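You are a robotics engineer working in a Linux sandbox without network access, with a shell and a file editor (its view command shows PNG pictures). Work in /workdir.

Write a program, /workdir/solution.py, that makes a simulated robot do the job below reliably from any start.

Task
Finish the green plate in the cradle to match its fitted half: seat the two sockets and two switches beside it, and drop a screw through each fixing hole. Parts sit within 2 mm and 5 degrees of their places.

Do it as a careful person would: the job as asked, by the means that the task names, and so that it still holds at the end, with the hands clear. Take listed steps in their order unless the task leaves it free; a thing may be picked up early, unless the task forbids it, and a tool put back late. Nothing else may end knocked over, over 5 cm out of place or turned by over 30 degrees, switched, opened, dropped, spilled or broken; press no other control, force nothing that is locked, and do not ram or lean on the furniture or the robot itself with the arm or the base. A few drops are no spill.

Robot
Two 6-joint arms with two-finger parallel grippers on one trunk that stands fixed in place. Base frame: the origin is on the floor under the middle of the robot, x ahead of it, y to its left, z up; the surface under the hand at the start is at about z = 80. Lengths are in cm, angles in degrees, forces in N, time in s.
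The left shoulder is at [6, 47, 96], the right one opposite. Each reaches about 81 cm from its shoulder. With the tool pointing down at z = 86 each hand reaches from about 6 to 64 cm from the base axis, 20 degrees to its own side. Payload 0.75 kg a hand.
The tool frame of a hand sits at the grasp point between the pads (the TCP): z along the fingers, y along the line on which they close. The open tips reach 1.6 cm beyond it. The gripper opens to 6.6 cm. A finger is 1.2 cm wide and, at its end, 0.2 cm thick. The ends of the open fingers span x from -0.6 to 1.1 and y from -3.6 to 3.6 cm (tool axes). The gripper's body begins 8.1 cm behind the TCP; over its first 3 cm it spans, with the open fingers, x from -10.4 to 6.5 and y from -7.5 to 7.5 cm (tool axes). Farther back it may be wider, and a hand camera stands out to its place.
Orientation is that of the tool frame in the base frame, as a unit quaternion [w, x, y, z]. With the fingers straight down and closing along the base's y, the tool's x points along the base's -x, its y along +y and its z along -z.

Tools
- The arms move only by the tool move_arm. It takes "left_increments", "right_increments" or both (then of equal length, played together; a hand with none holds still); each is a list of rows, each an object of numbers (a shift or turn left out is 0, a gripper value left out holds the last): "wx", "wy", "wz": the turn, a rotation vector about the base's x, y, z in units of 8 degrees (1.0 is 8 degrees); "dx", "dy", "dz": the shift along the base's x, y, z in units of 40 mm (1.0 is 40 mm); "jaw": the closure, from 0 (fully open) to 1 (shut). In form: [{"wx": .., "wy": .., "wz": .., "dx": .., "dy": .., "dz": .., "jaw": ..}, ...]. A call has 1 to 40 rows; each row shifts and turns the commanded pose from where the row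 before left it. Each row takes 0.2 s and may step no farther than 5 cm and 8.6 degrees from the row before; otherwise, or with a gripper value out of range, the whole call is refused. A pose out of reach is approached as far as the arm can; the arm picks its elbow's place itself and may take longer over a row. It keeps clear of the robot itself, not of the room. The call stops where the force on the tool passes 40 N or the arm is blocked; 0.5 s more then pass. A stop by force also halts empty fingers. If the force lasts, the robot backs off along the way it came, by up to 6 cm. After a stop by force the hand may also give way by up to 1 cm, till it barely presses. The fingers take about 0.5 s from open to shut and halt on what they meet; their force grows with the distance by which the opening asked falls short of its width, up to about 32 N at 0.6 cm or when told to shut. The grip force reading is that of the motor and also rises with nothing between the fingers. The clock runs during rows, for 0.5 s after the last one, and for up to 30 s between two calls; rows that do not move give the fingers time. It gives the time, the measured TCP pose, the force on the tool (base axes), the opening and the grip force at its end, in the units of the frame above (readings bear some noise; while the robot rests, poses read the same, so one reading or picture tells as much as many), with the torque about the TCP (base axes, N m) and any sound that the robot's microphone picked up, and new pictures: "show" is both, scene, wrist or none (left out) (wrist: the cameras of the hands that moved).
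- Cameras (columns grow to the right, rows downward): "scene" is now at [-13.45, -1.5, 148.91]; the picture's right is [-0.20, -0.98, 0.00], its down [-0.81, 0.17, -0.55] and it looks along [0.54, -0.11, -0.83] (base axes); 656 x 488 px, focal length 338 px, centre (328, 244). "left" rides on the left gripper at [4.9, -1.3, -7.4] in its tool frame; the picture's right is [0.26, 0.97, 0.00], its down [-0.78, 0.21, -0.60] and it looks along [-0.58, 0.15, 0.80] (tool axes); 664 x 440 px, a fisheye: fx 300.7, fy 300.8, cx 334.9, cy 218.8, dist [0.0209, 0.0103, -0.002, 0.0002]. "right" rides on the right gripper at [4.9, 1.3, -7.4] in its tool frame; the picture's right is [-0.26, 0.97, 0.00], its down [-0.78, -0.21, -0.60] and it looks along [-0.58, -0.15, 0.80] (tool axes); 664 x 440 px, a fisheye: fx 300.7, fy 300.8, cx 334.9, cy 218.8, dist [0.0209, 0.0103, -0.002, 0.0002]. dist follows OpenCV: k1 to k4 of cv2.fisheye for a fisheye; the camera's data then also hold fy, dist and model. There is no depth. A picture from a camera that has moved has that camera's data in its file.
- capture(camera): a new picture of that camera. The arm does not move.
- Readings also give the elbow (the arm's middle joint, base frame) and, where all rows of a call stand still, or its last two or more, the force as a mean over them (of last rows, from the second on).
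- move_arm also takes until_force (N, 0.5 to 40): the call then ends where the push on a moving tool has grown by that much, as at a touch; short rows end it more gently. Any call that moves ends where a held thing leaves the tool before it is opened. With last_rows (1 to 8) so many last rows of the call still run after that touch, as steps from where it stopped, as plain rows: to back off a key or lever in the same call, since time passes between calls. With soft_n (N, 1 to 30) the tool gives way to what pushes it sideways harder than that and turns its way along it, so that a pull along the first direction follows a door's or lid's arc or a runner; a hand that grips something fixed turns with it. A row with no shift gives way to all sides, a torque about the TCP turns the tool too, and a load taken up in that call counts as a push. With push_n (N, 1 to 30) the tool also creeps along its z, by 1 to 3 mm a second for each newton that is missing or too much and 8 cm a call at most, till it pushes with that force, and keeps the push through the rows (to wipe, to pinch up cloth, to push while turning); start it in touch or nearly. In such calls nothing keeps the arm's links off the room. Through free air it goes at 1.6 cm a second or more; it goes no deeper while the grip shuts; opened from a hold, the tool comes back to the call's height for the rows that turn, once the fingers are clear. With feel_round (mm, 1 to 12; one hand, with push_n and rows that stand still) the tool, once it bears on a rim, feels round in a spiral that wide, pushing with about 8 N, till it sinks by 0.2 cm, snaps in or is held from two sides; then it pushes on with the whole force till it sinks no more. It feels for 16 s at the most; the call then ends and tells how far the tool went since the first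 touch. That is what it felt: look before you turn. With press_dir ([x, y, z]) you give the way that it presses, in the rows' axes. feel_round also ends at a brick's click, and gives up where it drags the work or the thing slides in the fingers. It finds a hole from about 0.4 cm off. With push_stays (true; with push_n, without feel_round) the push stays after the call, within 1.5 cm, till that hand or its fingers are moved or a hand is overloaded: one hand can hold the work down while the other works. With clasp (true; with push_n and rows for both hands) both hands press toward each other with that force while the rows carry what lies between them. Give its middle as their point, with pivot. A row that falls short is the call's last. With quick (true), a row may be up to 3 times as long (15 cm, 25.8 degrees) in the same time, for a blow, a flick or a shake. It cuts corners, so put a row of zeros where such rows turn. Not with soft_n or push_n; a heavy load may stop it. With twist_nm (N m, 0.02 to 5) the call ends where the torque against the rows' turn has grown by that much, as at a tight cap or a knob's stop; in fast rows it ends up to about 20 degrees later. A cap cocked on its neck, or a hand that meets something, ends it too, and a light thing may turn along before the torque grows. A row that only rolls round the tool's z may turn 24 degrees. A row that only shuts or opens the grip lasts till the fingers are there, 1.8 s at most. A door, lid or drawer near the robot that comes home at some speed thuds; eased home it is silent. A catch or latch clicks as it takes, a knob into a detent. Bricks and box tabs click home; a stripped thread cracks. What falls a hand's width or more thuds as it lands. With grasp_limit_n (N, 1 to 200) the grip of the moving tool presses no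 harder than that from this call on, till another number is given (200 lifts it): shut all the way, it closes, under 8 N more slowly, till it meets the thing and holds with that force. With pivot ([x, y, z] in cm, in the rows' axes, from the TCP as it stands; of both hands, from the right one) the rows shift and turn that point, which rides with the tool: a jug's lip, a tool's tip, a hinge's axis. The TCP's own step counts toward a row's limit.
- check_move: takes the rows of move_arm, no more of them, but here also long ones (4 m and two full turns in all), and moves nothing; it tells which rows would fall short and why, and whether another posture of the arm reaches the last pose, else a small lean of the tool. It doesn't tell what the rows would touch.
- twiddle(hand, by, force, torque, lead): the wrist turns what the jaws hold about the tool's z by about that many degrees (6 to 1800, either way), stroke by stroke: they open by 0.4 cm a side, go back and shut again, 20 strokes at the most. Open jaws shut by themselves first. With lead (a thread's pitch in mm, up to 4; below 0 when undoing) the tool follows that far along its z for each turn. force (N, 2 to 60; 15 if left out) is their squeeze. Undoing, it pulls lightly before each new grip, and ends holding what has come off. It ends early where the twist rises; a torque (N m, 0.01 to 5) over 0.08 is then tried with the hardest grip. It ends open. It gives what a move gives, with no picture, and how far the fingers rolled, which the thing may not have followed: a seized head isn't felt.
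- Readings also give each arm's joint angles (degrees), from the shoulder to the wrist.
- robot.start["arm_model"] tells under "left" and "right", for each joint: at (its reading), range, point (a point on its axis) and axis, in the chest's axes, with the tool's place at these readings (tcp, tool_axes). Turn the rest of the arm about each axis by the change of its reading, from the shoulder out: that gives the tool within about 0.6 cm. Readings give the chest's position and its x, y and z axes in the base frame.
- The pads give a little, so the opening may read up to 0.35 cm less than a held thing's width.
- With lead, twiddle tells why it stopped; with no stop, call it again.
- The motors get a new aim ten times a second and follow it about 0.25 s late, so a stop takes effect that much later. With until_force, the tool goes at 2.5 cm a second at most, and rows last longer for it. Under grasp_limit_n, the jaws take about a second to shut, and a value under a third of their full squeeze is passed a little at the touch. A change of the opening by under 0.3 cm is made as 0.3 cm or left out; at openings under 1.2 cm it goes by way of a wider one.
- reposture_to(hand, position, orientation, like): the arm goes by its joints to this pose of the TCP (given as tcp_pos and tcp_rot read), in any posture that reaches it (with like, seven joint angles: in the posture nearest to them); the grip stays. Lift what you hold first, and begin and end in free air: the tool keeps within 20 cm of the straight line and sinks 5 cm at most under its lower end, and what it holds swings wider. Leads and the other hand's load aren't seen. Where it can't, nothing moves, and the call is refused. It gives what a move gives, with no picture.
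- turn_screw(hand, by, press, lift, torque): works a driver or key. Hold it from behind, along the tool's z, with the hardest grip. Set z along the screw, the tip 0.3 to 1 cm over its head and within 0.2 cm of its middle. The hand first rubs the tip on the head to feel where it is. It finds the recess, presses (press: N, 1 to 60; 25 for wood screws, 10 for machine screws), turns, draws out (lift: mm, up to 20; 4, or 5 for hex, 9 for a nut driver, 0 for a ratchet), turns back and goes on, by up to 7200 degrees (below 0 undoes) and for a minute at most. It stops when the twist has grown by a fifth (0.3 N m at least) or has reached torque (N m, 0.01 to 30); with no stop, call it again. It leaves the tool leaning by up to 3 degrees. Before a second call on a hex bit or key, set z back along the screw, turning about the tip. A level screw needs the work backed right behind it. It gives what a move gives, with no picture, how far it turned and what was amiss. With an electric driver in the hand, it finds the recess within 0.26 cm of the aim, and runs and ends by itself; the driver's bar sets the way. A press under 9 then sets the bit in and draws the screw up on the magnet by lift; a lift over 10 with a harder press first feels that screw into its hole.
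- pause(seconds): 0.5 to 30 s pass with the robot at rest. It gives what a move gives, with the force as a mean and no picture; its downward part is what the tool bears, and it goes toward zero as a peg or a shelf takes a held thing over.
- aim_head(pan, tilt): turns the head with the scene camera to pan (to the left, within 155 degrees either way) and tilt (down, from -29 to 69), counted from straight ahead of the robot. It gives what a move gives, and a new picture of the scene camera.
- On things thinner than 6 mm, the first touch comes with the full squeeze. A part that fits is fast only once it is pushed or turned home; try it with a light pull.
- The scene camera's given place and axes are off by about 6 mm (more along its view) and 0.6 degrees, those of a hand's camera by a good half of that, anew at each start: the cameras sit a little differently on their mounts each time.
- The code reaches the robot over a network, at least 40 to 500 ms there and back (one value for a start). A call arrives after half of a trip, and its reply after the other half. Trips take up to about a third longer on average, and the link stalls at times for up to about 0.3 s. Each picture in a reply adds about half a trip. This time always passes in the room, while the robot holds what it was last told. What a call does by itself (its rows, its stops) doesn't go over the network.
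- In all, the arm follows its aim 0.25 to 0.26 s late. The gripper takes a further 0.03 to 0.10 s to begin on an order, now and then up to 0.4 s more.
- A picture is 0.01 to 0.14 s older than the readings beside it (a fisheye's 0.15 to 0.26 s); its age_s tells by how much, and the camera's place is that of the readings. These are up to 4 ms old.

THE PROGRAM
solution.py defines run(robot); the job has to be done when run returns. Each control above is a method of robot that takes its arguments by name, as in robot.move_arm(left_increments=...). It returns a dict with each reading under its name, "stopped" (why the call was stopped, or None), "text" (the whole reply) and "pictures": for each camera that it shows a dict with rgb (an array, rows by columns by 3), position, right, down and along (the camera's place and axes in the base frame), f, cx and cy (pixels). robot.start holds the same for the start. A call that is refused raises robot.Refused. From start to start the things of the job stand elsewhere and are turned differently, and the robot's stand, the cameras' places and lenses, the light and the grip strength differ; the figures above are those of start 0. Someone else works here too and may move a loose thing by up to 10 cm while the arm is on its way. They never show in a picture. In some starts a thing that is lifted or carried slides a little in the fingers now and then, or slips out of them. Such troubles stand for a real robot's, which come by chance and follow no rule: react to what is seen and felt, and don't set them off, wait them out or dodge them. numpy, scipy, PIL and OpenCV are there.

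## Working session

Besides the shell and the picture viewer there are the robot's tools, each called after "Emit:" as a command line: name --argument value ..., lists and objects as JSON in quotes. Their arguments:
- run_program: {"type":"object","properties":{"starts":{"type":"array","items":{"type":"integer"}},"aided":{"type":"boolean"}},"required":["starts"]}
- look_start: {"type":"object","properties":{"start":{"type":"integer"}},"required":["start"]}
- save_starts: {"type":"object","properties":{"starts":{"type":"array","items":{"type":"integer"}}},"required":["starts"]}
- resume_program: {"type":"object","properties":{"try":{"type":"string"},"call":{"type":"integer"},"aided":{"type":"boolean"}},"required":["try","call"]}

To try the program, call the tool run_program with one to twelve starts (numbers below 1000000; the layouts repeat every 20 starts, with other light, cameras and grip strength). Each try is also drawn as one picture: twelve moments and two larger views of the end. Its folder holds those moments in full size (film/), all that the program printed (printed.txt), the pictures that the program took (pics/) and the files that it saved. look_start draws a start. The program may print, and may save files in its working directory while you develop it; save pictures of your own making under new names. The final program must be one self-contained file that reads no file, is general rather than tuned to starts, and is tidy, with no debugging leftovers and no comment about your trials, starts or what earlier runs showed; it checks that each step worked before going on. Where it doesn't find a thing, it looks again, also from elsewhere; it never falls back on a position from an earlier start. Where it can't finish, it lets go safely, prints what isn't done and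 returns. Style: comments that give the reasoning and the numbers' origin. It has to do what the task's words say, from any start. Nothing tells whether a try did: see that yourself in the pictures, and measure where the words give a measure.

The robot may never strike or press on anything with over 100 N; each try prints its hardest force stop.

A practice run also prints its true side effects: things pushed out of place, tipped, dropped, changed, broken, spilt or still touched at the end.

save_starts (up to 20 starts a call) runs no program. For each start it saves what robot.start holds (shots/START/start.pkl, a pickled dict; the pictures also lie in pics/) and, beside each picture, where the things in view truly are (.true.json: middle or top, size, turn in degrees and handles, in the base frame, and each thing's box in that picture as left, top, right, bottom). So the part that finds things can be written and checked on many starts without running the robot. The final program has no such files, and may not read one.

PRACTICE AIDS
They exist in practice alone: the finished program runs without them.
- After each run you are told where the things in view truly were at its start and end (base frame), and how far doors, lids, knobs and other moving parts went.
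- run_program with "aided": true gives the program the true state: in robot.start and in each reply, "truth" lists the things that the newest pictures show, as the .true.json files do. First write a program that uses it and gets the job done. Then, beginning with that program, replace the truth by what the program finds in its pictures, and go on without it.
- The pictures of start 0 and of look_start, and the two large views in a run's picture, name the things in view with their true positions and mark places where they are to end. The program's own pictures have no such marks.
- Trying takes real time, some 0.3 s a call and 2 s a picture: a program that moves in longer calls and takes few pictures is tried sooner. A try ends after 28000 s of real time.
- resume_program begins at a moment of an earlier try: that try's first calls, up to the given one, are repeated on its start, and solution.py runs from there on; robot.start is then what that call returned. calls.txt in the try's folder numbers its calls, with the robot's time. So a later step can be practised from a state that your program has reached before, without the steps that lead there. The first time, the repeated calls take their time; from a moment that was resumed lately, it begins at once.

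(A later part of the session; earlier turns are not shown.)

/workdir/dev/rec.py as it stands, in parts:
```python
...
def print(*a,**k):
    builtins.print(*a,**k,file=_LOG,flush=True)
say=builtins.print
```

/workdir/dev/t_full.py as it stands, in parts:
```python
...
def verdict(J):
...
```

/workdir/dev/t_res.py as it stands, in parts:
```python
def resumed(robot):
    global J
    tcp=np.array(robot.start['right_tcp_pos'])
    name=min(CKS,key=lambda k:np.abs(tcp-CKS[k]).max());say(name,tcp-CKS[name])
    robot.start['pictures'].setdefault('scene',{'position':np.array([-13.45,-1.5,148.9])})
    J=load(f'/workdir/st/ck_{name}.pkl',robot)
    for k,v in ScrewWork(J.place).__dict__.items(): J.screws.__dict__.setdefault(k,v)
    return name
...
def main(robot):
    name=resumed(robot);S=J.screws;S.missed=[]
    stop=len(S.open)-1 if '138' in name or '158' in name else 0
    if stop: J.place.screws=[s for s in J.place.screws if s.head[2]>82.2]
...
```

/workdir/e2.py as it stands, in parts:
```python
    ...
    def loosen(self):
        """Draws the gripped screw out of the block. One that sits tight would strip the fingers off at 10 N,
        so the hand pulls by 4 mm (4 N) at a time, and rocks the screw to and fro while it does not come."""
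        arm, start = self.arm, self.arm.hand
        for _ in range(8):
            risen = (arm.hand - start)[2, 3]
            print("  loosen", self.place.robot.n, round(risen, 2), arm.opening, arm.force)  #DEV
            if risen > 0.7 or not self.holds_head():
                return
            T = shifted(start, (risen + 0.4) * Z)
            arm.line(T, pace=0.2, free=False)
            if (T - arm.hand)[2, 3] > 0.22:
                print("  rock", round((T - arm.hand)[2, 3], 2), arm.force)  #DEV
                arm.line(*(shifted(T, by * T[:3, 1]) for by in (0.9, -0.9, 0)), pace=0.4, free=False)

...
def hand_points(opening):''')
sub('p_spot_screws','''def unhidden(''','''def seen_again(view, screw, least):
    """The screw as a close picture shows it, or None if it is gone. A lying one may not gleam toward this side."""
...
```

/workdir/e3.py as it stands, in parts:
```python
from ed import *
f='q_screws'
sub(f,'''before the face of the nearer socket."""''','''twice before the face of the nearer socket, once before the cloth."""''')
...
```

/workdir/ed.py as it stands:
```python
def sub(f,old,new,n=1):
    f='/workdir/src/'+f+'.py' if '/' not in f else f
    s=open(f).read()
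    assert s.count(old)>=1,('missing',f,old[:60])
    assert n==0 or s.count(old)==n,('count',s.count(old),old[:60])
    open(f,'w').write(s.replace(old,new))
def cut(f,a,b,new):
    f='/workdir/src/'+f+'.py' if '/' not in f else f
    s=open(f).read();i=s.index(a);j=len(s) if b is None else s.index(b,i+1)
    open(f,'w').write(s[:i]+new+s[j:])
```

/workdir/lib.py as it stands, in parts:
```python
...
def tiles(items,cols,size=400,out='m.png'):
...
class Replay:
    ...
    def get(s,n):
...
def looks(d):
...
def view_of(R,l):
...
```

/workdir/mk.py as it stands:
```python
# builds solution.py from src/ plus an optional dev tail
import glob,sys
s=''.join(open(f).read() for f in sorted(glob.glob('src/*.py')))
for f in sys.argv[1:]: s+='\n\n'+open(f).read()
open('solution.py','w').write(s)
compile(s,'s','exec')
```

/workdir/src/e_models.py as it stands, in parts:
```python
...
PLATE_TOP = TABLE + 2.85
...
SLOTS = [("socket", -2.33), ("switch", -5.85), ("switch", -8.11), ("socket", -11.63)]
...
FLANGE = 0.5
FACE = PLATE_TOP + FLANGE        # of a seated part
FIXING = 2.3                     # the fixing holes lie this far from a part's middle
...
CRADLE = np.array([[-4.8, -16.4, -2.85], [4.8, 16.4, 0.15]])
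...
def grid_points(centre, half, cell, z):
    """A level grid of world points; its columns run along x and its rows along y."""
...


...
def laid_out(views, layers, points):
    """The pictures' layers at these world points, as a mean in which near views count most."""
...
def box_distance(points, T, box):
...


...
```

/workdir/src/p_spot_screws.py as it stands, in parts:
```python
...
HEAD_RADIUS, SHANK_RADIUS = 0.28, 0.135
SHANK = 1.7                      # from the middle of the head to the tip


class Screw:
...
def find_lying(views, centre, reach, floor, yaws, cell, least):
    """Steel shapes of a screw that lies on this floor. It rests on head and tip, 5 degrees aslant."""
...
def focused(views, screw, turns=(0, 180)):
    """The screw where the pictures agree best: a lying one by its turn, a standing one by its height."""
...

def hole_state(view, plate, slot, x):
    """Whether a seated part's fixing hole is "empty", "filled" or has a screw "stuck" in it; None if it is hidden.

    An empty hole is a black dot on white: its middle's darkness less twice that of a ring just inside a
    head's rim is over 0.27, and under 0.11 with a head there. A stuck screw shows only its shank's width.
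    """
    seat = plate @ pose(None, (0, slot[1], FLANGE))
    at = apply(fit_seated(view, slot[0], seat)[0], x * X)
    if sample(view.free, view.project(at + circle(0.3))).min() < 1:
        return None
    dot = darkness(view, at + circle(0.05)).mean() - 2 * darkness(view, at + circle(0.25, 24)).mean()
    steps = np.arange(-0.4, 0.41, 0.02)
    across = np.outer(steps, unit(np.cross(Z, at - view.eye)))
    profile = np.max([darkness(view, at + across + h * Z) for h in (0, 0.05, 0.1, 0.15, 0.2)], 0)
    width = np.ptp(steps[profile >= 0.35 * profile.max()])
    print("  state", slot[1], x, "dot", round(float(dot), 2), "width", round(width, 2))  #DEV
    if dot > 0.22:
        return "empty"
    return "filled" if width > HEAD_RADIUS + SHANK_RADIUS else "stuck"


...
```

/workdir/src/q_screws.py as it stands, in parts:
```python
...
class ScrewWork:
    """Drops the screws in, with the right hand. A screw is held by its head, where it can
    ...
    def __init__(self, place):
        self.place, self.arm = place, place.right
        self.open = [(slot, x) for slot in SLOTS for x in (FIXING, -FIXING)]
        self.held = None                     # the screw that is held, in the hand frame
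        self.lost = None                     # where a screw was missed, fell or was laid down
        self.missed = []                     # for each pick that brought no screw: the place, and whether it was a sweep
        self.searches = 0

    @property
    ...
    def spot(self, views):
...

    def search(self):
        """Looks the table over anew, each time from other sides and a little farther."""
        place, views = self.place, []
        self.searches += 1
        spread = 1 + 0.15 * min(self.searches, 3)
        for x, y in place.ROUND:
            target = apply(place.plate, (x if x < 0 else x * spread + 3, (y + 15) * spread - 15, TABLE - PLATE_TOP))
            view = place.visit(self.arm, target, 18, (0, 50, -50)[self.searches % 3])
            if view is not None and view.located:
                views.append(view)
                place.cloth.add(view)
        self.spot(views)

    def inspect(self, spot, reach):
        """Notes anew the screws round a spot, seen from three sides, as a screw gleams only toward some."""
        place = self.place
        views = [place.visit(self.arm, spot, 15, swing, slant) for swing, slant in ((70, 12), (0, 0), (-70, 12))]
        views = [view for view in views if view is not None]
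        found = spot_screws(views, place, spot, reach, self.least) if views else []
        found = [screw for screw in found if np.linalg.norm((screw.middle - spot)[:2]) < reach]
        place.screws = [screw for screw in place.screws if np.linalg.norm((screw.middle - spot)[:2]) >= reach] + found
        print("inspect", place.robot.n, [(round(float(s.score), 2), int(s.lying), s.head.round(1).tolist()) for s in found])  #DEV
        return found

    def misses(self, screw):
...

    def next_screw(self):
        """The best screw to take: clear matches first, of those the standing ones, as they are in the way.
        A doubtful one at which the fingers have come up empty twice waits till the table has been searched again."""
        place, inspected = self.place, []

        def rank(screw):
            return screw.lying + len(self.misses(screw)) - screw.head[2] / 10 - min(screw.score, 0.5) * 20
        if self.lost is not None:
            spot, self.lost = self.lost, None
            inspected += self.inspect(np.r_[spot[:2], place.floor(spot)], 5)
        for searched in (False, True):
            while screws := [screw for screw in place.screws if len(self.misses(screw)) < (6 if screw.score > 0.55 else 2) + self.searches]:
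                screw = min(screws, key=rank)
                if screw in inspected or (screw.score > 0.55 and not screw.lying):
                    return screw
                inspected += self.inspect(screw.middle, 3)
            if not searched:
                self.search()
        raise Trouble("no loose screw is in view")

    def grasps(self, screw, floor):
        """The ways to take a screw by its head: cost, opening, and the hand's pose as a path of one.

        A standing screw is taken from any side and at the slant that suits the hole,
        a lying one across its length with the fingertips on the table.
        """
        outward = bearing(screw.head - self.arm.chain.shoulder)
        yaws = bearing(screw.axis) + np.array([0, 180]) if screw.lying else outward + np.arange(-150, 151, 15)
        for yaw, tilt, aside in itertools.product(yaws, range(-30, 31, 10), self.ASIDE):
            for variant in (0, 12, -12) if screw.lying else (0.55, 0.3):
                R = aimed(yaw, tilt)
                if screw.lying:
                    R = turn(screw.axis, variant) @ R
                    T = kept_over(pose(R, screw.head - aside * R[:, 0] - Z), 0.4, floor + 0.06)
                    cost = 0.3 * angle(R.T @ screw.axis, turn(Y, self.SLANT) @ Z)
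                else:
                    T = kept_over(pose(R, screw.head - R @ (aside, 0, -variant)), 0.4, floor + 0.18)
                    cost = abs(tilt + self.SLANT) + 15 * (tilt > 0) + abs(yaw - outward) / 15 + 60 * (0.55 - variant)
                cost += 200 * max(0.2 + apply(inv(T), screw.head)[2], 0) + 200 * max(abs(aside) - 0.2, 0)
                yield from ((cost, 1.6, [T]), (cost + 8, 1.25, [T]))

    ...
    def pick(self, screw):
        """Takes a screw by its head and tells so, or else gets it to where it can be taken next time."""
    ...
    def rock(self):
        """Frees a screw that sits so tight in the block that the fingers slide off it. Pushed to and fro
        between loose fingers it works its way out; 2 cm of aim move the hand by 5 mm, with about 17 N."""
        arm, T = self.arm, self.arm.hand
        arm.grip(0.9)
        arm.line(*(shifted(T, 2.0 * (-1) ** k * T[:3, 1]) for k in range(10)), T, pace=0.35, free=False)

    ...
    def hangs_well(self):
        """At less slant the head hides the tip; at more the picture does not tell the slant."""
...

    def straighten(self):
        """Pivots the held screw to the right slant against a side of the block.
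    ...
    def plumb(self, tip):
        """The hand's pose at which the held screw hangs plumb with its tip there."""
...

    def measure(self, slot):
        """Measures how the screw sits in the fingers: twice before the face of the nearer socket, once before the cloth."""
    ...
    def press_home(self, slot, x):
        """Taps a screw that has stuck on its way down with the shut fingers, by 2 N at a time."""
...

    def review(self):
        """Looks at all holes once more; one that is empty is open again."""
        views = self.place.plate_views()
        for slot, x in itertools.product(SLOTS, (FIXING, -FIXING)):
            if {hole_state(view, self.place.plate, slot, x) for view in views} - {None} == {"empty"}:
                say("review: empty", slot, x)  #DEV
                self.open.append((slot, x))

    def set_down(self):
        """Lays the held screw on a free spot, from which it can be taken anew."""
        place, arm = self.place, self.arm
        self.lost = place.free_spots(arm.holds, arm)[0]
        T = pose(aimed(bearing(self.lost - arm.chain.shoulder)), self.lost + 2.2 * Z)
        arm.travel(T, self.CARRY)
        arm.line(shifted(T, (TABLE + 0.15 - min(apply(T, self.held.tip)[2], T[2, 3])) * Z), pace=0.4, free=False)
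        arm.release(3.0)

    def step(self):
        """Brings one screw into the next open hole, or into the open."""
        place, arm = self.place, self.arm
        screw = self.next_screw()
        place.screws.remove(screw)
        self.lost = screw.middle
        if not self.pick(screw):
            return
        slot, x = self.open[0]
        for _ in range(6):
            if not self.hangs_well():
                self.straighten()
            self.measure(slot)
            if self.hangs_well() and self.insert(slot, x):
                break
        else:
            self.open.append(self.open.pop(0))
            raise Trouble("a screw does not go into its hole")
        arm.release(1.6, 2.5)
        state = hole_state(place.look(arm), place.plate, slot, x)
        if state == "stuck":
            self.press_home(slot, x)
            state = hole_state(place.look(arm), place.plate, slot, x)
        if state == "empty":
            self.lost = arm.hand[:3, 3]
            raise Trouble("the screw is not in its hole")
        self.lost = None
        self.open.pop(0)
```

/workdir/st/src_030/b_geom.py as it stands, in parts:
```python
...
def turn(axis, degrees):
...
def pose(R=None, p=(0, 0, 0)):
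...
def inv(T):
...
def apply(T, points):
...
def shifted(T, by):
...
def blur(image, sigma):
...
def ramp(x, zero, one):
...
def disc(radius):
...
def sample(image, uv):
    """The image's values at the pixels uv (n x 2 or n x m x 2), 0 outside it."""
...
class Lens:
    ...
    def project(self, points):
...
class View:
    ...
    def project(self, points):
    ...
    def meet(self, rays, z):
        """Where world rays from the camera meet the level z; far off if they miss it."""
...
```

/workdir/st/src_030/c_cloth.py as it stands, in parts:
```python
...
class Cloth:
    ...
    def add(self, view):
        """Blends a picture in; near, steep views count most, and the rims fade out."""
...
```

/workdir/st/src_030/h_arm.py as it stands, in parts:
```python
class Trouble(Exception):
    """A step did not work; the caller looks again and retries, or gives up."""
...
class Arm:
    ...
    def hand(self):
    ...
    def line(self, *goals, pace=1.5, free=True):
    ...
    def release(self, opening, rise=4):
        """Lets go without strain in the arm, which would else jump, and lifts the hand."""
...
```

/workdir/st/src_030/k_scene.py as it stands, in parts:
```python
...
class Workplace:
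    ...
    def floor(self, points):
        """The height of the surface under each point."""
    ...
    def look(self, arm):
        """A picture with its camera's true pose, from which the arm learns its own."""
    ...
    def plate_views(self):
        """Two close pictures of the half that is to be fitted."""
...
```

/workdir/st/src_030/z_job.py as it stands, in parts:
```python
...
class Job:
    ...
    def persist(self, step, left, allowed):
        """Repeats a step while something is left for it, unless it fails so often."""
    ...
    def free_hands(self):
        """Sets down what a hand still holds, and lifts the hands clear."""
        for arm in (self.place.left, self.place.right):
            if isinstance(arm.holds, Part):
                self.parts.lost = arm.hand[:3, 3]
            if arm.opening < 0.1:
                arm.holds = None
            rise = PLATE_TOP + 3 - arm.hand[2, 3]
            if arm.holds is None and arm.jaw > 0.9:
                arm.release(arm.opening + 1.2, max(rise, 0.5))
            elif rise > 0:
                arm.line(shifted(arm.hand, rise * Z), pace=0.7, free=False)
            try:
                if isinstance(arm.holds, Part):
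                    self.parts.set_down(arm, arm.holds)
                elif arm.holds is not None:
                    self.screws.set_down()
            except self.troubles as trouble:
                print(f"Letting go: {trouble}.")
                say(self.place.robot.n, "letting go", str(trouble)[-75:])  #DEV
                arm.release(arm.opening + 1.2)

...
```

```bash
cd /workdir && cat > e4.py <<'E'
from ed import *
f='q_screws'
sub(f,"T, pace=0.35, free=False)","T, pace=0.2, free=False)")
sub(f,"self.open = [(slot, x) for slot in SLOTS for x in (FIXING, -FIXING)]","self.open = list(HOLES)")
sub('p_spot_screws',"to the tip\n","to the tip\nHOLES = [(slot, x) for slot in SLOTS for x in (FIXING, -FIXING)]\n")
sub(f,"        self.searches = 0\n","""        self.fresh = []                      # the screws that have had a close look since the last pick
        self.bare = []                       # pictures of the seated parts, from before the first screw
        self.searches = 0
""")
sub(f,"        self.spot(views)\n","        self.spot(views)\n        self.review()\n")
sub(f,"        return found\n",'''        self.fresh += found
        if box_distance(spot, place.plate, CRADLE) < 1.5:
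            self.review()

    def review(self):
        """Looks at the plate anew: which holes are open, and whether a screw lies astray on it."""
        place, stuck = self.place, []
        views = place.plate_views()
        strays = find_strays(views, self.bare, place)
        place.screws = [screw for screw in place.screws if place.floor(screw.middle) < PLATE_TOP] + strays
        self.fresh += strays

        def to_stray(hole):
            at = apply(place.plate, (hole[1], hole[0][1], FLANGE))
            return min([box_distance(at, screw.T, screw.box) for screw in strays], default=9)
        for hole in HOLES:
            states = {hole_state(view, place.plate, *hole) for view in views} - {None}
            if states == {"empty"} and hole not in self.open:
                self.open.append(hole)
            elif states and "empty" not in states and to_stray(hole) > 0.7:
                self.open = [other for other in self.open if other != hole]
                stuck += [hole] * (states == {"stuck"})
        # There is one screw for each hole, so a stray that is left over covers its own.
        if strays and not self.open:
            self.open.append(min(HOLES, key=to_stray))
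        if strays or stuck: say(place.robot.n, "review", len(self.open), stuck, [(round(float(s.score), 2), apply(inv(place.plate), s.head).round(1).tolist()) for s in strays])  #DEV
        for hole in stuck:
            self.press_home(*hole)
''')
cut(f,"    def next_screw(self):","    def grasps(",'''    def next_screw(self):
        """The best screw to take, or None: strays on the plate, then clear matches, and of those the standing
        ones, as they are in the way. A doubtful one that the fingers have missed twice waits for the next search."""
        place = self.place

        def rank(screw):
            return (screw.lying + len(self.misses(screw)) - screw.head[2] / 10 - min(screw.score, 0.5) * 20
                    - 5 * (place.floor(screw.middle) >= PLATE_TOP))
        while self.open:
            screws = [screw for screw in place.screws if len(self.misses(screw)) < (6 if screw.score > 0.55 else 2) + self.searches]
            screw = min(screws, key=rank, default=None)
            if screw is None or screw in self.fresh or (screw.score > 0.55 and not screw.lying):
                return screw
            self.inspect(screw.middle, 3)
        return None

''')
cut(f,'''    def review(self):
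        """Looks at all holes once more''',"    def set_down","")
cut(f,"    def step(self):",None,'''    def step(self):
        """Brings one screw into the next open hole, or does what has to come before that."""
        place, arm = self.place, self.arm
        self.bare = self.bare or place.plate_views()
        if self.lost is not None:
            spot, self.lost = self.lost, None
            return self.inspect(np.r_[spot[:2], place.floor(spot)], 5)
        screw = self.next_screw()
        if screw is None:
            self.search()
            raise Trouble("no loose screw was in view")
        place.screws.remove(screw)
        self.lost, self.fresh = screw.middle, []
        if not self.pick(screw):
            return
        slot, x = self.open[0]
        for _ in range(6):
            if not self.hangs_well():
                self.straighten()
            self.measure(slot)
            if self.hangs_well() and self.insert(slot, x):
                break
        else:
            self.open.append(self.open.pop(0))
            self.set_down()
            self.review()
            raise Trouble("a screw does not go into its hole")
        arm.release(1.6, 2.5)
        self.lost = arm.hand[:3, 3]
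        if hole_state(place.look(arm), place.plate, slot, x) != "filled":
            raise Trouble("a screw is not down in its hole")
        self.lost = None
        self.open.pop(0)
''')
sub('z_job','''                self.parts.lost = arm.hand[:3, 3]
''','''                self.parts.lost = arm.hand[:3, 3]
            elif arm.holds is not None:
                self.screws.lost = arm.hand[:3, 3]
''')
sub('p_spot_screws','def hole_state(','''def find_strays(views, bare, place):
    """Screws that lie on the plate or on its parts. Steel does not stand out there, so they are told by what
    has changed since the bare pictures, taken from the same places. The parts' play shifts an edge by 3 pixels."""
    changes = []
    for view, before in zip(views, bare):
        then = before.project(view.meet(view.lens.all_rays @ view.T[:3, :3].T, FACE))
        now, was = blur(view.low, 0.6), sample(blur(before.low, 0.6), then)
        view = copy.copy(view)
        view.free = view.free * (sample(before.free, then) > 0.99)
        was *= np.median((now / (was + 1))[view.free > 0])
        change = np.maximum(cv2.erode(was, disc(3)) - now, now - cv2.dilate(was, disc(3))) / (np.maximum(now, was) + 20)
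        view.gleam = cv2.morphologyEx(ramp(change, 0.05, 0.15), cv2.MORPH_CLOSE, disc(3))
        changes.append(view)
    strays = []
    for level in (FACE, PLATE_TOP):
        for screw in find_lying(changes, apply(place.plate, -7 * Y), 9, level, range(0, 360, 10), 0.08, 0.3):
            screw = focused(changes, screw)
            if screw.score > 0.42 and place.floor(screw.head) == level and place.floor(screw.middle) >= PLATE_TOP:
                strays.append(screw)
    return strays


def hole_state(''')
E
python3 e4.py
cat > dev/t_stray.py <<'E'
# after t_res.py: lets screws fall on the plate and takes the review's pictures
def main(robot):
    name=resumed(robot);S=J.screws;W=J.place;S.missed=[];rng=np.random.default_rng(SEED)
    _insert=ScrewWork.insert;done=set()
    def insert(self,slot,x):
        if len(done)>=NDROP or (slot,x) in done: return _insert(self,slot,x)
        done.add((slot,x))
        at=apply(W.plate,(x*rng.uniform(.75,.85),slot[1]+rng.uniform(-.5,.5),FLANGE+.05))
        T=self.plumb(at);R=turn(turn(Z,rng.uniform(0,360))@X,14)
        T=pose(R@T[:3,:3],at+R@(T[:3,3]-at))
        self.arm.line(shifted(T,Z),T);say(robot.n,'DROP');return True
    ScrewWork.insert=insert
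    _review=ScrewWork.review
    def review(self):
        _review(self)
        say('  true',[(apply(inv(W.plate),t['centre']).round(1).tolist(),t['tilt']) for t in robot.truth if t['name']=='fixing screw' and (t['tilt']>12 or t['centre'][2]>82.8) and np.abs(apply(inv(W.plate),t['centre'])+7*Y).max()<11])
    ScrewWork.review=review
    try:
        for _ in range(3):
            J.persist(S.step,lambda:S.open,16);S.review()
            if not S.open: break
    except Trouble as e: say('gave up',e)
    verdict(J)
SEED,NDROP=1,6
E
python3 mk.py dev/rec.py dev/t_full.py dev/state.py dev/t_res.py dev/t_stray.py
```

```text
(no output)
```

Emit:
resume_program --try "030_start144" --call 206 --aided true

```text
start 144: the program ran to its end; ended at 2566 s after 817 calls; force stops 0; side effects: none; picture: runs/046_start144/film.png
truly, at the start (base frame, cm): six amp socket middle [52.1, 3.8, 81.0], turned 164.0 degrees; fixing screw middle [23.1, -37.1, 80.2], turned 66.0 degrees; fixing screw middle [33.3, -45.1, 81.7], turned -90.0 degrees; piano switch middle [35.5, 8.5, 81.2], turned -47.0 degrees; fixing screw middle [30.8, -37.9, 80.2], turned -79.0 degrees; piano switch middle [56.0, 16.7, 81.2], turned -7.0 degrees; six amp socket middle [26.6, 0.4, 81.0], turned -24.0 degrees; fixing screw middle [35.9, -56.8, 80.9], turned -135.0 degrees; half-fitted plate middle [37.8, -20.0, 82.4], turned -90.0 degrees; cover plate middle [56.8, -38.4, 80.1], turned 164.0 degrees
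truly, at the end (base frame, cm): six amp socket middle [37.8, -31.6, 82.3], turned -90.0 degrees; fixing screw middle [35.8, -24.7, 83.6], turned 9.0 degrees; fixing screw middle [40.0, -28.2, 82.6], turned -139.0 degrees; piano switch middle [37.7, -25.8, 82.5], turned -90.0 degrees; fixing screw middle [35.4, -25.9, 82.6], turned 6.0 degrees; fixing screw middle [35.5, -22.4, 82.6], turned -162.0 degrees; piano switch middle [37.7, -28.2, 82.5], turned -90.0 degrees; fixing screw middle [40.0, -25.8, 82.6], turned -14.0 degrees; six amp socket middle [37.8, -22.4, 82.3], turned -90.0 degrees; fixing screw middle [40.1, -22.3, 82.6], turned -68.0 degrees; fixing screw middle [35.4, -28.1, 82.6], turned 65.0 degrees; half-fitted plate middle [37.8, -20.0, 82.4], turned -90.0 degrees; cover plate middle [56.8, -38.4, 80.1], turned 164.0 degrees; upturned back box middle [75.1, -7.6, 82.3], turned -143.0 degrees; fan regulator knob middle [79.5, -14.7, 86.4], turned to 0.0 degrees (shut 0.0, open 240.0); fan regulator board middle [79.5, -14.7, 82.7], turned -143.0 degrees
truly, parts that move: fan regulator knob turns from 0 (shut) to 240 (open) degrees: 0 at the start, 0 to 0 on the way, 0 at the end; red fan regulator board second rocker turns from -8 (shut) to 8 (open) degrees: -8 at the start, -8 to -8 on the way, -8 at the end; red fan regulator board first rocker turns from -8 (shut) to 8 (open) degrees: -8 at the start, -8 to -8 on the way, -8 at the end
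030_start144_206 [ 0.01 -0.01  0.  ]
23 DROP
27 a screw is not down in its hole
  true [([-7.3, -17.9, -2.7], 85)]
76 DROP
80 a screw is not down in its hole
90 review 7 [] [(0.47, [-1.8, -2.2, 0.8])]
  true [([-7.3, -17.9, -2.7], 85), ([-1.6, -1.5, 0.7], 85)]
158 DROP
162 a screw is not down in its hole
  true [([6.5, 0.3, -2.7], 85), ([-7.3, -17.9, -2.7], 85), ([5.1, -4.6, -2.4], 109)]
  true [([6.5, 0.3, -2.7], 85), ([-7.3, -17.9, -2.7], 85), ([5.1, -4.6, -2.4], 109)]
255 DROP
259 a screw is not down in its hole
  true [([-2.3, -4.7, 0.7], 85), ([-7.3, -17.9, -2.7], 85), ([5.1, -4.6, -2.4], 109)]
  true [([-2.3, -4.7, 0.7], 85), ([6.5, 0.3, -2.7], 85), ([-7.3, -17.9, -2.7], 85), ([5.1, -4.6, -2.4], 109)]
  true [([-2.2, -4.7, 0.7], 85), ([6.5, 0.3, -2.7], 85), ([5.1, -4.6, -2.4], 109)]
403 DROP
407 a screw is not down in its hole
  true [([-2.2, -4.7, 0.7], 85), ([5.5, -5.5, -2.7], 85), ([5.1, -4.5, -2.3], 109)]
427 the fingers missed a screw
  true [([-2.2, -4.7, 0.7], 85), ([6.0, -9.1, -2.7], 85)]
512 DROP
516 a screw is not down in its hole
  true [([-2.2, -4.7, 0.7], 85), ([-1.8, -8.6, 0.8], 74)]
  true [([-2.2, -4.7, 0.7], 85), ([-1.8, -8.6, 0.8], 74)]
565 no loose screw was in view
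597 review 3 [] [(0.44, [-0.6, -8.0, 0.8])]
  true [([-2.2, -4.7, 0.7], 85), ([-1.8, -8.6, 0.8], 74)]
597 no loose screw was in view
  true [([-2.2, -4.7, 0.7], 85)]
680 no loose screw was in view
698 the fingers missed a screw
725 the fingers missed a screw
741 the fingers missed a screw
756 the fingers missed a screw
771 the fingers missed a screw
  true [([-2.2, -4.7, 0.7], 85)]
812 no loose screw was in view
gave up no loose screw was in view
VERDICT (2, [(2.3, -11.63, []), (-2.3, -11.63, [])])
```

```bash
cd /workdir && grep -v "settle\|look\|    on\|state\|  hole" runs/046_start144/log.txt | cut -c1-210 | sed -n '1,200p' | grep -v "^  seen\|^  peck" | tail -120
```

```text
inspect 205 [(0.8, 1, [22.6, -36.9, 80.3])]
inspect 211 [(0.78, 1, [31.9, -37.8, 80.3])]
inspect 217 [(0.77, 1, [44.6, -20.5, 80.3])]
inspect 223 [(0.79, 1, [25.5, -22.9, 80.3])]
inspect 229 [(0.73, 1, [44.1, -24.9, 80.3])]
grasp [ 22.63 -36.87  80.28] True cost 65 1.6 1 axis [ 0.97 -0.   -0.26] room 1.25
  gripped 0.42 [0.06 0.02 0.11]
  straighten from 105 tilt 50 at [ 0.  -6.3  0.7] 18
  held 254 [0.16 0.   0.16] slant 9.0 lean 0.0 score 289 tip moved [-0.21  0.    0.14]
Trying again: a screw is not down in its hole.
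===== 259 0 5
inspect 265 []
===== 269 0 5
inspect 275 [(0.79, 1, [31.9, -37.8, 80.3])]
inspect 281 [(0.77, 1, [44.6, -20.5, 80.3])]
inspect 287 [(0.79, 1, [25.6, -22.9, 80.3])]
inspect 293 [(0.72, 1, [44.1, -24.9, 80.3])]
grasp [ 31.89 -37.82  80.28] True cost 35 1.6 1 axis [ 1.   -0.   -0.09] room 0.59
  gripped 0.44 [ 0.2  -0.05 -0.11]
  straighten from 96 tilt 50 at [ 0.  -6.6  0.6] 18
  held 315 [ 0.2  -0.   -0.11] slant 19.0 lean 0.0 score 318 tip moved [-0.03  0.    0.01]
  held 337 [ 0.15  0.   -0.13] slant 29.0 lean 0.0 score 340 tip moved [ 0.22  0.   -0.15]
  straighten from 29 tilt 50 at [ 0.  -6.6  0.6] 18
  held 348 [ 0.15  0.   -0.13] slant 19.0 lean 1.5 score 305 tip moved [-0.03  0.04  0.01]
===== 361 0 4
inspect 367 [(0.77, 1, [44.6, -20.5, 80.3])]
inspect 373 [(0.79, 1, [25.5, -22.9, 80.3])]
inspect 379 [(0.71, 1, [44.1, -24.9, 80.3])]
grasp [ 44.57 -20.49  80.28] True cost 37 1.6 1 axis [1.   0.   0.09] room 0.57
  gripped 0.44 [ 0.04 -0.11 -0.03]
  straighten from 85 tilt 50 at [ 0.  -6.4  0.6] 18
  held 402 [ 0.12 -0.    0.01] slant 10.0 lean -1.5 score 304 tip moved [-0.21 -0.04  0.12]
Trying again: a screw is not down in its hole.
===== 407 0 4
inspect 413 [(0.73, 1, [44.5, -25.2, 80.3]), (0.54, 0, [44.0, -24.8, 80.4])]
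===== 417 0 4
grasp [ 43.96 -24.78  80.45] False cost 134 1.25 1 axis [0.5  0.   0.87] room 0.12
  gripped 0.0 [ 0.16  0.08 -0.02]
Trying again: the fingers missed a screw.
===== 430 0 4
inspect 436 [(0.67, 1, [45.1, -29.1, 80.3])]
===== 440 0 4
inspect 446 [(0.78, 1, [25.5, -22.9, 80.3])]
grasp [ 45.13 -29.06  80.28] True cost 20 1.6 1 axis [ 1.   -0.    0.09] room 1.67
  gripped 0.44 [ 0.16  0.02 -0.2 ]
  straighten from 85 tilt 50 at [ 0.  -6.6  0.5] 18
  held 469 [ 0.16  0.   -0.2 ] slant 19.0 lean 0.0 score 310 tip moved [-0.03  0.    0.01]
===== 483 0 3
inspect 489 [(0.79, 1, [25.5, -22.9, 80.3])]
grasp [ 25.54 -22.86  80.28] True cost 32 1.6 1 axis [-1.    0.    0.09] room 5.07
  gripped 0.44 [ 0.1  -0.05 -0.18]
  straighten from -85 tilt 40 at [0.  6.6 0.1] 12
  held 511 [ 0.25  0.   -0.11] slant 15.0 lean -1.5 score 289 tip moved [ 0.01 -0.04  0.12]
Trying again: a screw is not down in its hole.
===== 516 0 3
inspect 522 []
===== 526 0 3
inspect 532 []
screws []
Trying again: no loose screw was in view.
===== 565 0 3
screws [(0.34, 1, [46.5, -16.1, 80.3]), (0.32, 1, [51.8, -31.9, 80.3]), (0.31, 1, [49.8, -32.8, 80.3]), (0.31, 1, [46.2, -18.1, 80.3]), (0.31, 1, [48.1, -13.5, 80.3]), (0.31, 1, [49.4, -15.1, 80.3])]
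Trying again: no loose screw was in view.
===== 597 0 3
grasp [ 37.43 -28.05  83.63] True cost 20 1.6 1 axis [1.   0.   0.09] room 8.71
  gripped 0.44 [ 0.19 -0.04  0.09]
  straighten from 86 tilt 50 at [ 0.  -6.4  0.8] 18
  held 617 [ 0.25 -0.    0.11] slant 16.0 lean -1.5 score 304 tip moved [-0.06 -0.04  0.06]
===== 630 0 2
inspect 636 []
inspect 642 []
inspect 648 []
screws [(0.3, 1, [27.1, -47.0, 80.3]), (0.3, 1, [24.7, -50.0, 80.3]), (0.29, 1, [23.2, -36.1, 80.3]), (0.28, 1, [46.6, -16.1, 80.3])]
Trying again: no loose screw was in view.
===== 680 0 2
inspect 686 [(0.29, 1, [27.0, -45.4, 80.3])]
inspect 692 [(0.32, 1, [24.8, -50.1, 80.3])]
grasp [ 24.79 -50.09  80.28] True cost 62 1.6 1 axis [-0.97  0.   -0.26] room 1.84
  gripped 0.0 [-0.23 -0.16 -0.08]
Trying again: the fingers missed a screw.
===== 701 0 2
inspect 707 [(0.32, 1, [24.8, -50.1, 80.3])]
===== 707 0 2
inspect 713 []
inspect 719 []
grasp [ 24.81 -50.08  80.28] True cost 142 1.6 1 axis [-0.97  0.   -0.26] room 1.83
  gripped 0.0 [-0.22 -0.31 -0.07]
Trying again: the fingers missed a screw.
===== 728 0 2
inspect 734 [(0.32, 1, [24.8, -50.1, 80.3])]
===== 734 0 2
grasp [ 24.82 -50.08  80.28] True cost 222 1.6 1 axis [-0.97  0.   -0.26] room 1.83
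  gripped 0.0 [-0.11 -0.21 -0.05]
Trying again: the fingers missed a screw.
===== 744 0 2
inspect 750 [(0.32, 1, [24.8, -50.1, 80.3])]
===== 750 0 2
grasp [ 24.78 -50.1   80.28] True cost 302 1.6 1 axis [-0.97  0.   -0.26] room 1.84
  gripped 0.0 [-0.33 -0.19 -0.11]
Trying again: the fingers missed a screw.
===== 759 0 2
inspect 765 [(0.32, 1, [24.8, -50.1, 80.3])]
===== 765 0 2
grasp [ 24.8  -50.08  80.28] True cost 382 1.6 1 axis [-0.97  0.   -0.26] room 1.83
  gripped 0.0 [-0.22 -0.37 -0.05]
Trying again: the fingers missed a screw.
===== 774 0 2
inspect 780 [(0.32, 1, [24.8, -50.1, 80.3])]
===== 780 0 2
screws [(0.29, 1, [23.2, -36.1, 80.3]), (0.28, 1, [27.0, -45.5, 80.3])]
plate [(np.float32(0.78), array([ 38.017, -19.607]))]
screw socket -2.33 2.3 [np.float64(-0.25), np.float64(-0.25)]
screw socket -2.33 -2.3 [np.float64(-0.25), np.float64(-0.25), np.float64(-0.25)]
screw switch -5.85 2.3 [np.float64(-0.25), np.float64(-0.25), np.float64(-0.25)]
screw switch -5.85 -2.3 [np.float64(-0.25), np.float64(-0.25), np.float64(-0.25)]
screw switch -8.11 2.3 [np.float64(-0.25), np.float64(-0.25), np.float64(-0.25)]
screw switch -8.11 -2.3 [np.float64(-0.25), np.float64(-0.25), np.float64(-0.25)]
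screw socket -11.63 2.3 []
screw socket -11.63 -2.3 []
cpu 143 MB 433
```

```bash
cd /workdir && cat > sy.py <<'E'
# stray data: pairs of plate views of a run
exec(open('lib.py').read())
def stray_sets(d):
    R=Replay(d);L=looks(d);out=[]
    def aim(l):
        T=l['T'];return apply(inv(l['plate']),T[:3,3]+14*(T@inv(l['mount']))[:3,:3]@turn(Y,-12)@Z)
    for a,b in zip(L,L[1:]):
        if not a['empty'] and a['opening']>6 and np.abs(aim(a)-(0,-4,0)).max()<1.2 and np.abs(aim(b)-(0,-10,0)).max()<1.2:
            tr=[(apply(inv(a['plate']),t['centre']),t['tilt']) for t in R.log[b['n']][2].get('truth',[])+R.log[a['n']][2].get('truth',[]) if t['name']=='fixing screw' and t['centre'][2]>82.8]
            tr=[t for i,t in enumerate(tr) if all(np.linalg.norm(t[0]-u[0])>.3 for u in tr[:i])]
            out.append((b['n'],[view_of(R,a),view_of(R,b)],tr))
    W=object.__new__(Workplace);W.plate=L[-1]['plate'];W.block=L[-1]['block']
    return W,out
E
cat > w4.py <<'E'
exec(open('sy.py').read())
W,S=stray_sets('046_start144');bare=S[0][1];I=[]
_fl=find_lying
def find_lying(v,*a):
    global CH;CH=v;r=_fl(v,*a)
    if a[1]>5: print('   ',a[2],[(round(float(s.score),2),apply(inv(W.plate),s.middle).round(1).tolist()) for s in _fl(v,*a[:-1],.2)])
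    return r
for n,V,tr in S[1:]:
    print(n,tr);find_strays(V,bare,W)
    if n in (90,269,526,597):
        g=apply(W.plate,grid_points((0,-6),6,.025,.7))
        I+=[(laid_out(V,lambda v:cv2.split(v.rgb),g),(240,240),240,n),(255*laid_out(CH,lambda v:[v.gleam],g)[...,0],(240,240),240,n)]
tiles(I,4,400)
E
python3 w4.py
```

```text
37 []
    83.35 [(0.44, [5.4, -0.4, 0.7]), (0.3, [5.3, -1.1, 0.7]), (0.24, [4.5, -1.0, 0.7]), (0.21, [5.7, 0.3, 0.7]), (0.2, [4.7, -0.2, 0.7])]
    82.85 [(0.44, [5.5, -0.6, 0.2]), (0.26, [5.7, 0.1, 0.2]), (0.26, [4.8, -0.9, 0.2]), (0.2, [4.9, 0.0, 0.2])]
90 [(array([-1.624, -1.485,  0.75 ]), 85)]
    83.35 [(0.46, [-1.6, -1.4, 0.7]), (0.42, [5.4, -0.9, 0.7]), (0.36, [-1.1, -0.8, 0.7]), (0.31, [-1.7, -2.1, 0.7]), (0.25, [5.5, -0.1, 0.7]), (0.24, [4.6, -1.0, 0.7]), (0.23, [-0.5, -0.4, 0.7]), (0.21, [4.7, -0.1, 0.7]), (0.2, [-1.0, -2.0, 0.7])]
    82.85 [(0.45, [5.6, -0.3, 0.2]), (0.43, [-1.7, -1.3, 0.2]), (0.35, [-1.2, -0.7, 0.2]), (0.28, [-1.8, -2.0, 0.2]), (0.26, [5.1, -0.9, 0.2]), (0.23, [-0.6, -0.2, 0.2]), (0.23, [5.9, -1.0, 0.2]), (0.22, [4.9, 0.0, 0.2]), (0.21, [-1.1, -1.8, 0.2]), (0.2, [5.8, 0.4, 0.2])]
172 []
    83.35 [(0.44, [5.4, -0.4, 0.7]), (0.33, [5.3, -1.1, 0.7]), (0.26, [4.5, -4.2, 0.7]), (0.25, [4.5, -1.1, 0.7]), (0.24, [2.8, -8.4, 0.7]), (0.22, [4.7, -0.2, 0.7])]
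    82.85 [(0.45, [5.6, -0.3, 0.2]), (0.3, [5.5, -1.0, 0.2]), (0.29, [4.8, -0.9, 0.2]), (0.25, [3.0, -8.4, 0.2]), (0.24, [4.7, -4.2, 0.2]), (0.22, [4.2, -5.1, 0.2]), (0.21, [5.8, 0.4, 0.2]), (0.21, [4.9, -0.1, 0.2])]
233 []
    83.35 [(0.46, [5.4, -0.9, 0.7]), (0.25, [5.6, -0.1, 0.7]), (0.24, [4.3, -4.5, 0.7]), (0.22, [4.2, -5.5, 0.7]), (0.21, [4.8, -0.2, 0.7]), (0.21, [4.7, -1.0, 0.7])]
    82.85 [(0.49, [5.6, -0.6, 0.2]), (0.24, [5.7, 0.1, 0.2]), (0.24, [4.5, -4.5, 0.2]), (0.23, [4.4, -5.3, 0.2]), (0.22, [4.8, -0.9, 0.2])]
269 [(array([-2.339, -4.682,  0.75 ]), 85)]
    83.35 [(0.43, [5.4, -0.4, 0.7]), (0.39, [-1.8, -4.5, 0.7]), (0.31, [5.3, -1.1, 0.7]), (0.28, [-2.1, -3.6, 0.7]), (0.26, [-2.4, -5.1, 0.7]), (0.26, [-2.6, -4.3, 0.7]), (0.25, [4.5, -4.7, 0.7]), (0.24, [-1.4, -5.4, 0.7]), (0.23, [4.5, -1.0, 0.7]), (0.22, [4.7, -0.2, 0.7]), (0.2, [4.2, -5.5, 0.7])]
    82.85 [(0.45, [5.5, -0.7, 0.2]), (0.35, [-2.0, -4.3, 0.2]), (0.29, [-2.1, -3.6, 0.2]), (0.25, [4.8, -0.9, 0.2]), (0.25, [-2.7, -4.2, 0.2]), (0.25, [5.6, 0.0, 0.2]), (0.25, [-2.3, -5.0, 0.2]), (0.25, [4.4, -4.5, 0.2]), (0.22, [-1.5, -5.2, 0.2]), (0.2, [4.2, -5.2, 0.2])]
297 [(array([-2.339, -4.682,  0.75 ]), 85)]
    83.35 [(0.45, [5.3, -0.8, 0.7]), (0.38, [-1.8, -4.5, 0.7]), (0.29, [-2.4, -3.8, 0.7]), (0.28, [5.5, -0.1, 0.7]), (0.27, [4.4, -4.5, 0.7]), (0.26, [-2.4, -5.1, 0.7]), (0.22, [-1.4, -5.4, 0.7]), (0.22, [4.5, -1.0, 0.7]), (0.22, [4.2, -5.5, 0.7]), (0.2, [4.7, -0.1, 0.7])]
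    82.85 [(0.46, [5.5, -0.6, 0.2]), (0.34, [-1.8, -4.6, 0.2]), (0.3, [-2.1, -3.6, 0.2]), (0.27, [5.7, 0.2, 0.2]), (0.26, [4.6, -4.5, 0.2]), (0.25, [-2.5, -4.3, 0.2]), (0.25, [-2.5, -5.1, 0.2]), (0.23, [4.8, -0.9, 0.2]), (0.22, [-1.4, -5.6, 0.2]), (0.22, [4.4, -5.4, 0.2]), (0.2, [4.9, 0.0, 0.2])]
383 [(array([-2.239, -4.682,  0.75 ]), 85)]
    83.35 [(0.44, [5.4, -0.4, 0.7]), (0.37, [-1.8, -4.3, 0.7]), (0.28, [-2.1, -3.6, 0.7]), (0.28, [4.9, -0.9, 0.7]), (0.26, [4.3, -4.5, 0.7]), (0.26, [-2.4, -5.1, 0.7]), (0.26, [-2.6, -4.3, 0.7]), (0.26, [1.6, -7.0, 0.7]), (0.24, [-1.7, -5.6, 0.7]), (0.24, [5.7, 0.3, 0.7]), (0.21, [5.6, -1.3, 0.7]), (0.21, [4.2, -5.6, 0.7]), (0.21, [-1.3, -4.8, 0.7])]
    82.85 [(0.47, [5.6, -0.3, 0.2]), (0.34, [-1.9, -4.3, 0.2]), (0.3, [-2.1, -3.6, 0.2]), (0.3, [1.7, -7.0, 0.2]), (0.29, [5.1, -0.9, 0.2]), (0.28, [-2.4, -4.9, 0.2]), (0.25, [5.8, 0.4, 0.2]), (0.25, [4.5, -4.5, 0.2]), (0.25, [-2.7, -4.2, 0.2]), (0.24, [-1.8, -5.5, 0.2]), (0.22, [-1.4, -4.8, 0.2]), (0.21, [5.9, -1.0, 0.2]), (0.21, [4.9, 0.0, 0.2]), (0.21, [4.5, -5.4, 0.2])]
417 [(array([-2.239, -4.682,  0.75 ]), 85)]
    83.35 [(0.39, [-1.8, -4.3, 0.7]), (0.33, [4.6, -5.2, 0.7]), (0.31, [1.5, -7.0, 0.7]), (0.3, [-2.1, -3.6, 0.7]), (0.27, [-1.6, -5.1, 0.7]), (0.27, [-2.6, -4.3, 0.7]), (0.25, [4.2, -4.6, 0.7]), (0.25, [-2.4, -5.1, 0.7]), (0.22, [4.1, -6.1, 0.7]), (0.21, [3.9, -5.3, 0.7]), (0.21, [2.3, -7.0, 0.7])]
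    82.85 [(0.36, [-1.9, -4.2, 0.2]), (0.32, [1.7, -7.0, 0.2]), (0.32, [4.7, -5.3, 0.2]), (0.28, [-2.5, -3.7, 0.2]), (0.27, [-1.7, -4.9, 0.2]), (0.24, [-2.4, -5.0, 0.2]), (0.23, [4.6, -6.3, 0.2]), (0.22, [5.0, -4.5, 0.2]), (0.22, [4.3, -4.6, 0.2]), (0.21, [2.5, -7.0, 0.2]), (0.21, [-1.8, -5.6, 0.2]), (0.2, [1.0, -7.1, 0.2])]
440 [(array([-2.239, -4.682,  0.75 ]), 85)]
    83.35 [(0.37, [-1.9, -4.3, 0.7]), (0.3, [4.9, -9.3, 0.7]), (0.29, [-2.1, -3.6, 0.7]), (0.29, [1.5, -7.0, 0.7]), (0.26, [-1.7, -5.0, 0.7]), (0.24, [-2.4, -5.1, 0.7]), (0.24, [-2.6, -4.2, 0.7]), (0.24, [5.0, -7.9, 0.7]), (0.2, [-1.8, -5.7, 0.7])]
    82.85 [(0.37, [-2.0, -4.1, 0.2]), (0.33, [1.7, -7.0, 0.2]), (0.31, [5.1, -9.3, 0.2]), (0.28, [-1.8, -4.8, 0.2]), (0.25, [-2.7, -4.2, 0.2]), (0.24, [-2.1, -3.4, 0.2]), (0.24, [-2.5, -5.0, 0.2]), (0.24, [-1.9, -5.5, 0.2]), (0.22, [2.5, -7.0, 0.2]), (0.22, [5.4, -8.0, 0.2]), (0.21, [1.0, -7.1, 0.2])]
526 [(array([-2.239, -4.682,  0.75 ]), 85), (array([-1.756, -8.585,  0.85 ]), 74)]
    83.35 [(0.42, [-1.4, -8.3, 0.7]), (0.41, [-1.8, -4.3, 0.7]), (0.3, [-2.1, -3.6, 0.7]), (0.27, [-2.6, -4.3, 0.7]), (0.26, [-2.1, -8.6, 0.7]), (0.26, [-0.7, -8.7, 0.7]), (0.26, [-2.4, -5.1, 0.7]), (0.25, [-1.6, -5.1, 0.7]), (0.23, [-1.6, -9.3, 0.7]), (0.21, [-0.6, -8.0, 0.7])]
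    82.85 [(0.39, [-1.9, -4.2, 0.2]), (0.34, [-1.5, -8.4, 0.2]), (0.28, [-2.5, -3.7, 0.2]), (0.26, [-2.4, -5.1, 0.2]), (0.25, [-0.7, -8.5, 0.2]), (0.25, [-1.8, -9.3, 0.2]), (0.25, [-1.7, -4.9, 0.2]), (0.23, [-0.9, -9.4, 0.2]), (0.23, [-2.2, -8.8, 0.2]), (0.21, [-0.2, -9.3, 0.2])]
565 [(array([-2.239, -4.682,  0.75 ]), 85), (array([-1.756, -8.585,  0.85 ]), 74)]
    83.35 [(0.4, [-1.4, -8.3, 0.7]), (0.36, [-1.8, -4.3, 0.7]), (0.3, [-2.1, -3.6, 0.7]), (0.29, [-2.0, -8.7, 0.7]), (0.27, [-2.6, -4.3, 0.7]), (0.26, [-2.4, -5.1, 0.7]), (0.24, [-2.1, -8.0, 0.7]), (0.23, [-0.7, -8.7, 0.7]), (0.23, [-1.6, -5.1, 0.7]), (0.22, [-0.7, -7.7, 0.7]), (0.21, [-1.5, -9.3, 0.7])]
    82.85 [(0.36, [-1.4, -8.4, 0.2]), (0.36, [-1.9, -4.2, 0.2]), (0.29, [-2.1, -3.5, 0.2]), (0.27, [-2.4, -5.1, 0.2]), (0.26, [-2.1, -8.7, 0.2]), (0.26, [-1.8, -9.4, 0.2]), (0.25, [-1.7, -4.9, 0.2]), (0.25, [-2.7, -4.2, 0.2]), (0.22, [-0.8, -9.4, 0.2]), (0.21, [-0.6, -8.5, 0.2]), (0.2, [-0.0, -9.4, 0.2])]
597 [(array([-2.239, -4.682,  0.75 ]), 85), (array([-1.756, -8.585,  0.85 ]), 74)]
    83.35 [(0.45, [-1.4, -8.3, 0.7]), (0.38, [-1.7, -4.5, 0.7]), (0.29, [-2.1, -3.6, 0.7]), (0.28, [-2.5, -4.3, 0.7]), (0.26, [-1.9, -8.8, 0.7]), (0.26, [-2.3, -5.1, 0.7]), (0.24, [-0.7, -8.7, 0.7]), (0.23, [-0.7, -7.7, 0.7]), (0.21, [-1.2, -5.2, 0.7]), (0.2, [-2.1, -8.0, 0.7])]
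    82.85 [(0.35, [-1.8, -4.3, 0.2]), (0.34, [-1.4, -8.4, 0.2]), (0.3, [-2.1, -3.6, 0.2]), (0.26, [-2.4, -5.1, 0.2]), (0.25, [-2.5, -4.2, 0.2]), (0.25, [-1.3, -9.4, 0.2]), (0.25, [-2.2, -8.5, 0.2]), (0.23, [-0.7, -8.5, 0.2]), (0.23, [-2.0, -9.3, 0.2]), (0.21, [-1.3, -4.8, 0.2]), (0.21, [-0.6, -9.3, 0.2])]
680 [(array([-2.239, -4.682,  0.75 ]), 85)]
    83.35 [(0.34, [-1.9, -4.3, 0.7]), (0.31, [1.5, -7.0, 0.7]), (0.3, [-2.1, -3.6, 0.7]), (0.28, [-2.4, -5.1, 0.7]), (0.26, [-2.6, -4.3, 0.7]), (0.25, [0.6, -7.0, 0.7]), (0.24, [-0.1, -7.1, 0.7]), (0.23, [-1.0, -7.1, 0.7]), (0.23, [-1.3, -5.2, 0.7])]
    82.85 [(0.33, [1.6, -7.0, 0.2]), (0.3, [-2.1, -3.6, 0.2]), (0.29, [-2.0, -4.3, 0.2]), (0.28, [0.3, -7.0, 0.2]), (0.27, [-0.6, -7.1, 0.2]), (0.27, [-2.4, -5.1, 0.2]), (0.26, [-1.7, -7.1, 0.2]), (0.23, [-1.4, -5.2, 0.2]), (0.23, [-2.7, -4.2, 0.2]), (0.2, [2.4, -7.0, 0.2]), (0.2, [-1.8, -5.8, 0.2])]
812 [(array([-2.239, -4.682,  0.75 ]), 85)]
    83.35 [(0.34, [-1.8, -4.4, 0.7]), (0.32, [1.5, -7.0, 0.7]), (0.29, [-2.4, -3.8, 0.7]), (0.27, [-2.4, -5.1, 0.7]), (0.25, [0.7, -7.0, 0.7]), (0.25, [-1.7, -7.1, 0.7]), (0.22, [-1.3, -5.2, 0.7]), (0.21, [-0.9, -7.1, 0.7])]
    82.85 [(0.34, [1.7, -7.0, 0.2]), (0.31, [-2.1, -3.6, 0.2]), (0.3, [-1.9, -4.3, 0.2]), (0.27, [-1.8, -7.1, 0.2]), (0.27, [0.9, -7.0, 0.2]), (0.26, [-2.4, -5.1, 0.2]), (0.25, [-1.0, -7.1, 0.2]), (0.25, [-0.2, -7.1, 0.2]), (0.24, [-2.7, -4.2, 0.2]), (0.23, [-1.4, -4.9, 0.2]), (0.2, [2.5, -7.0, 0.2])]
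```

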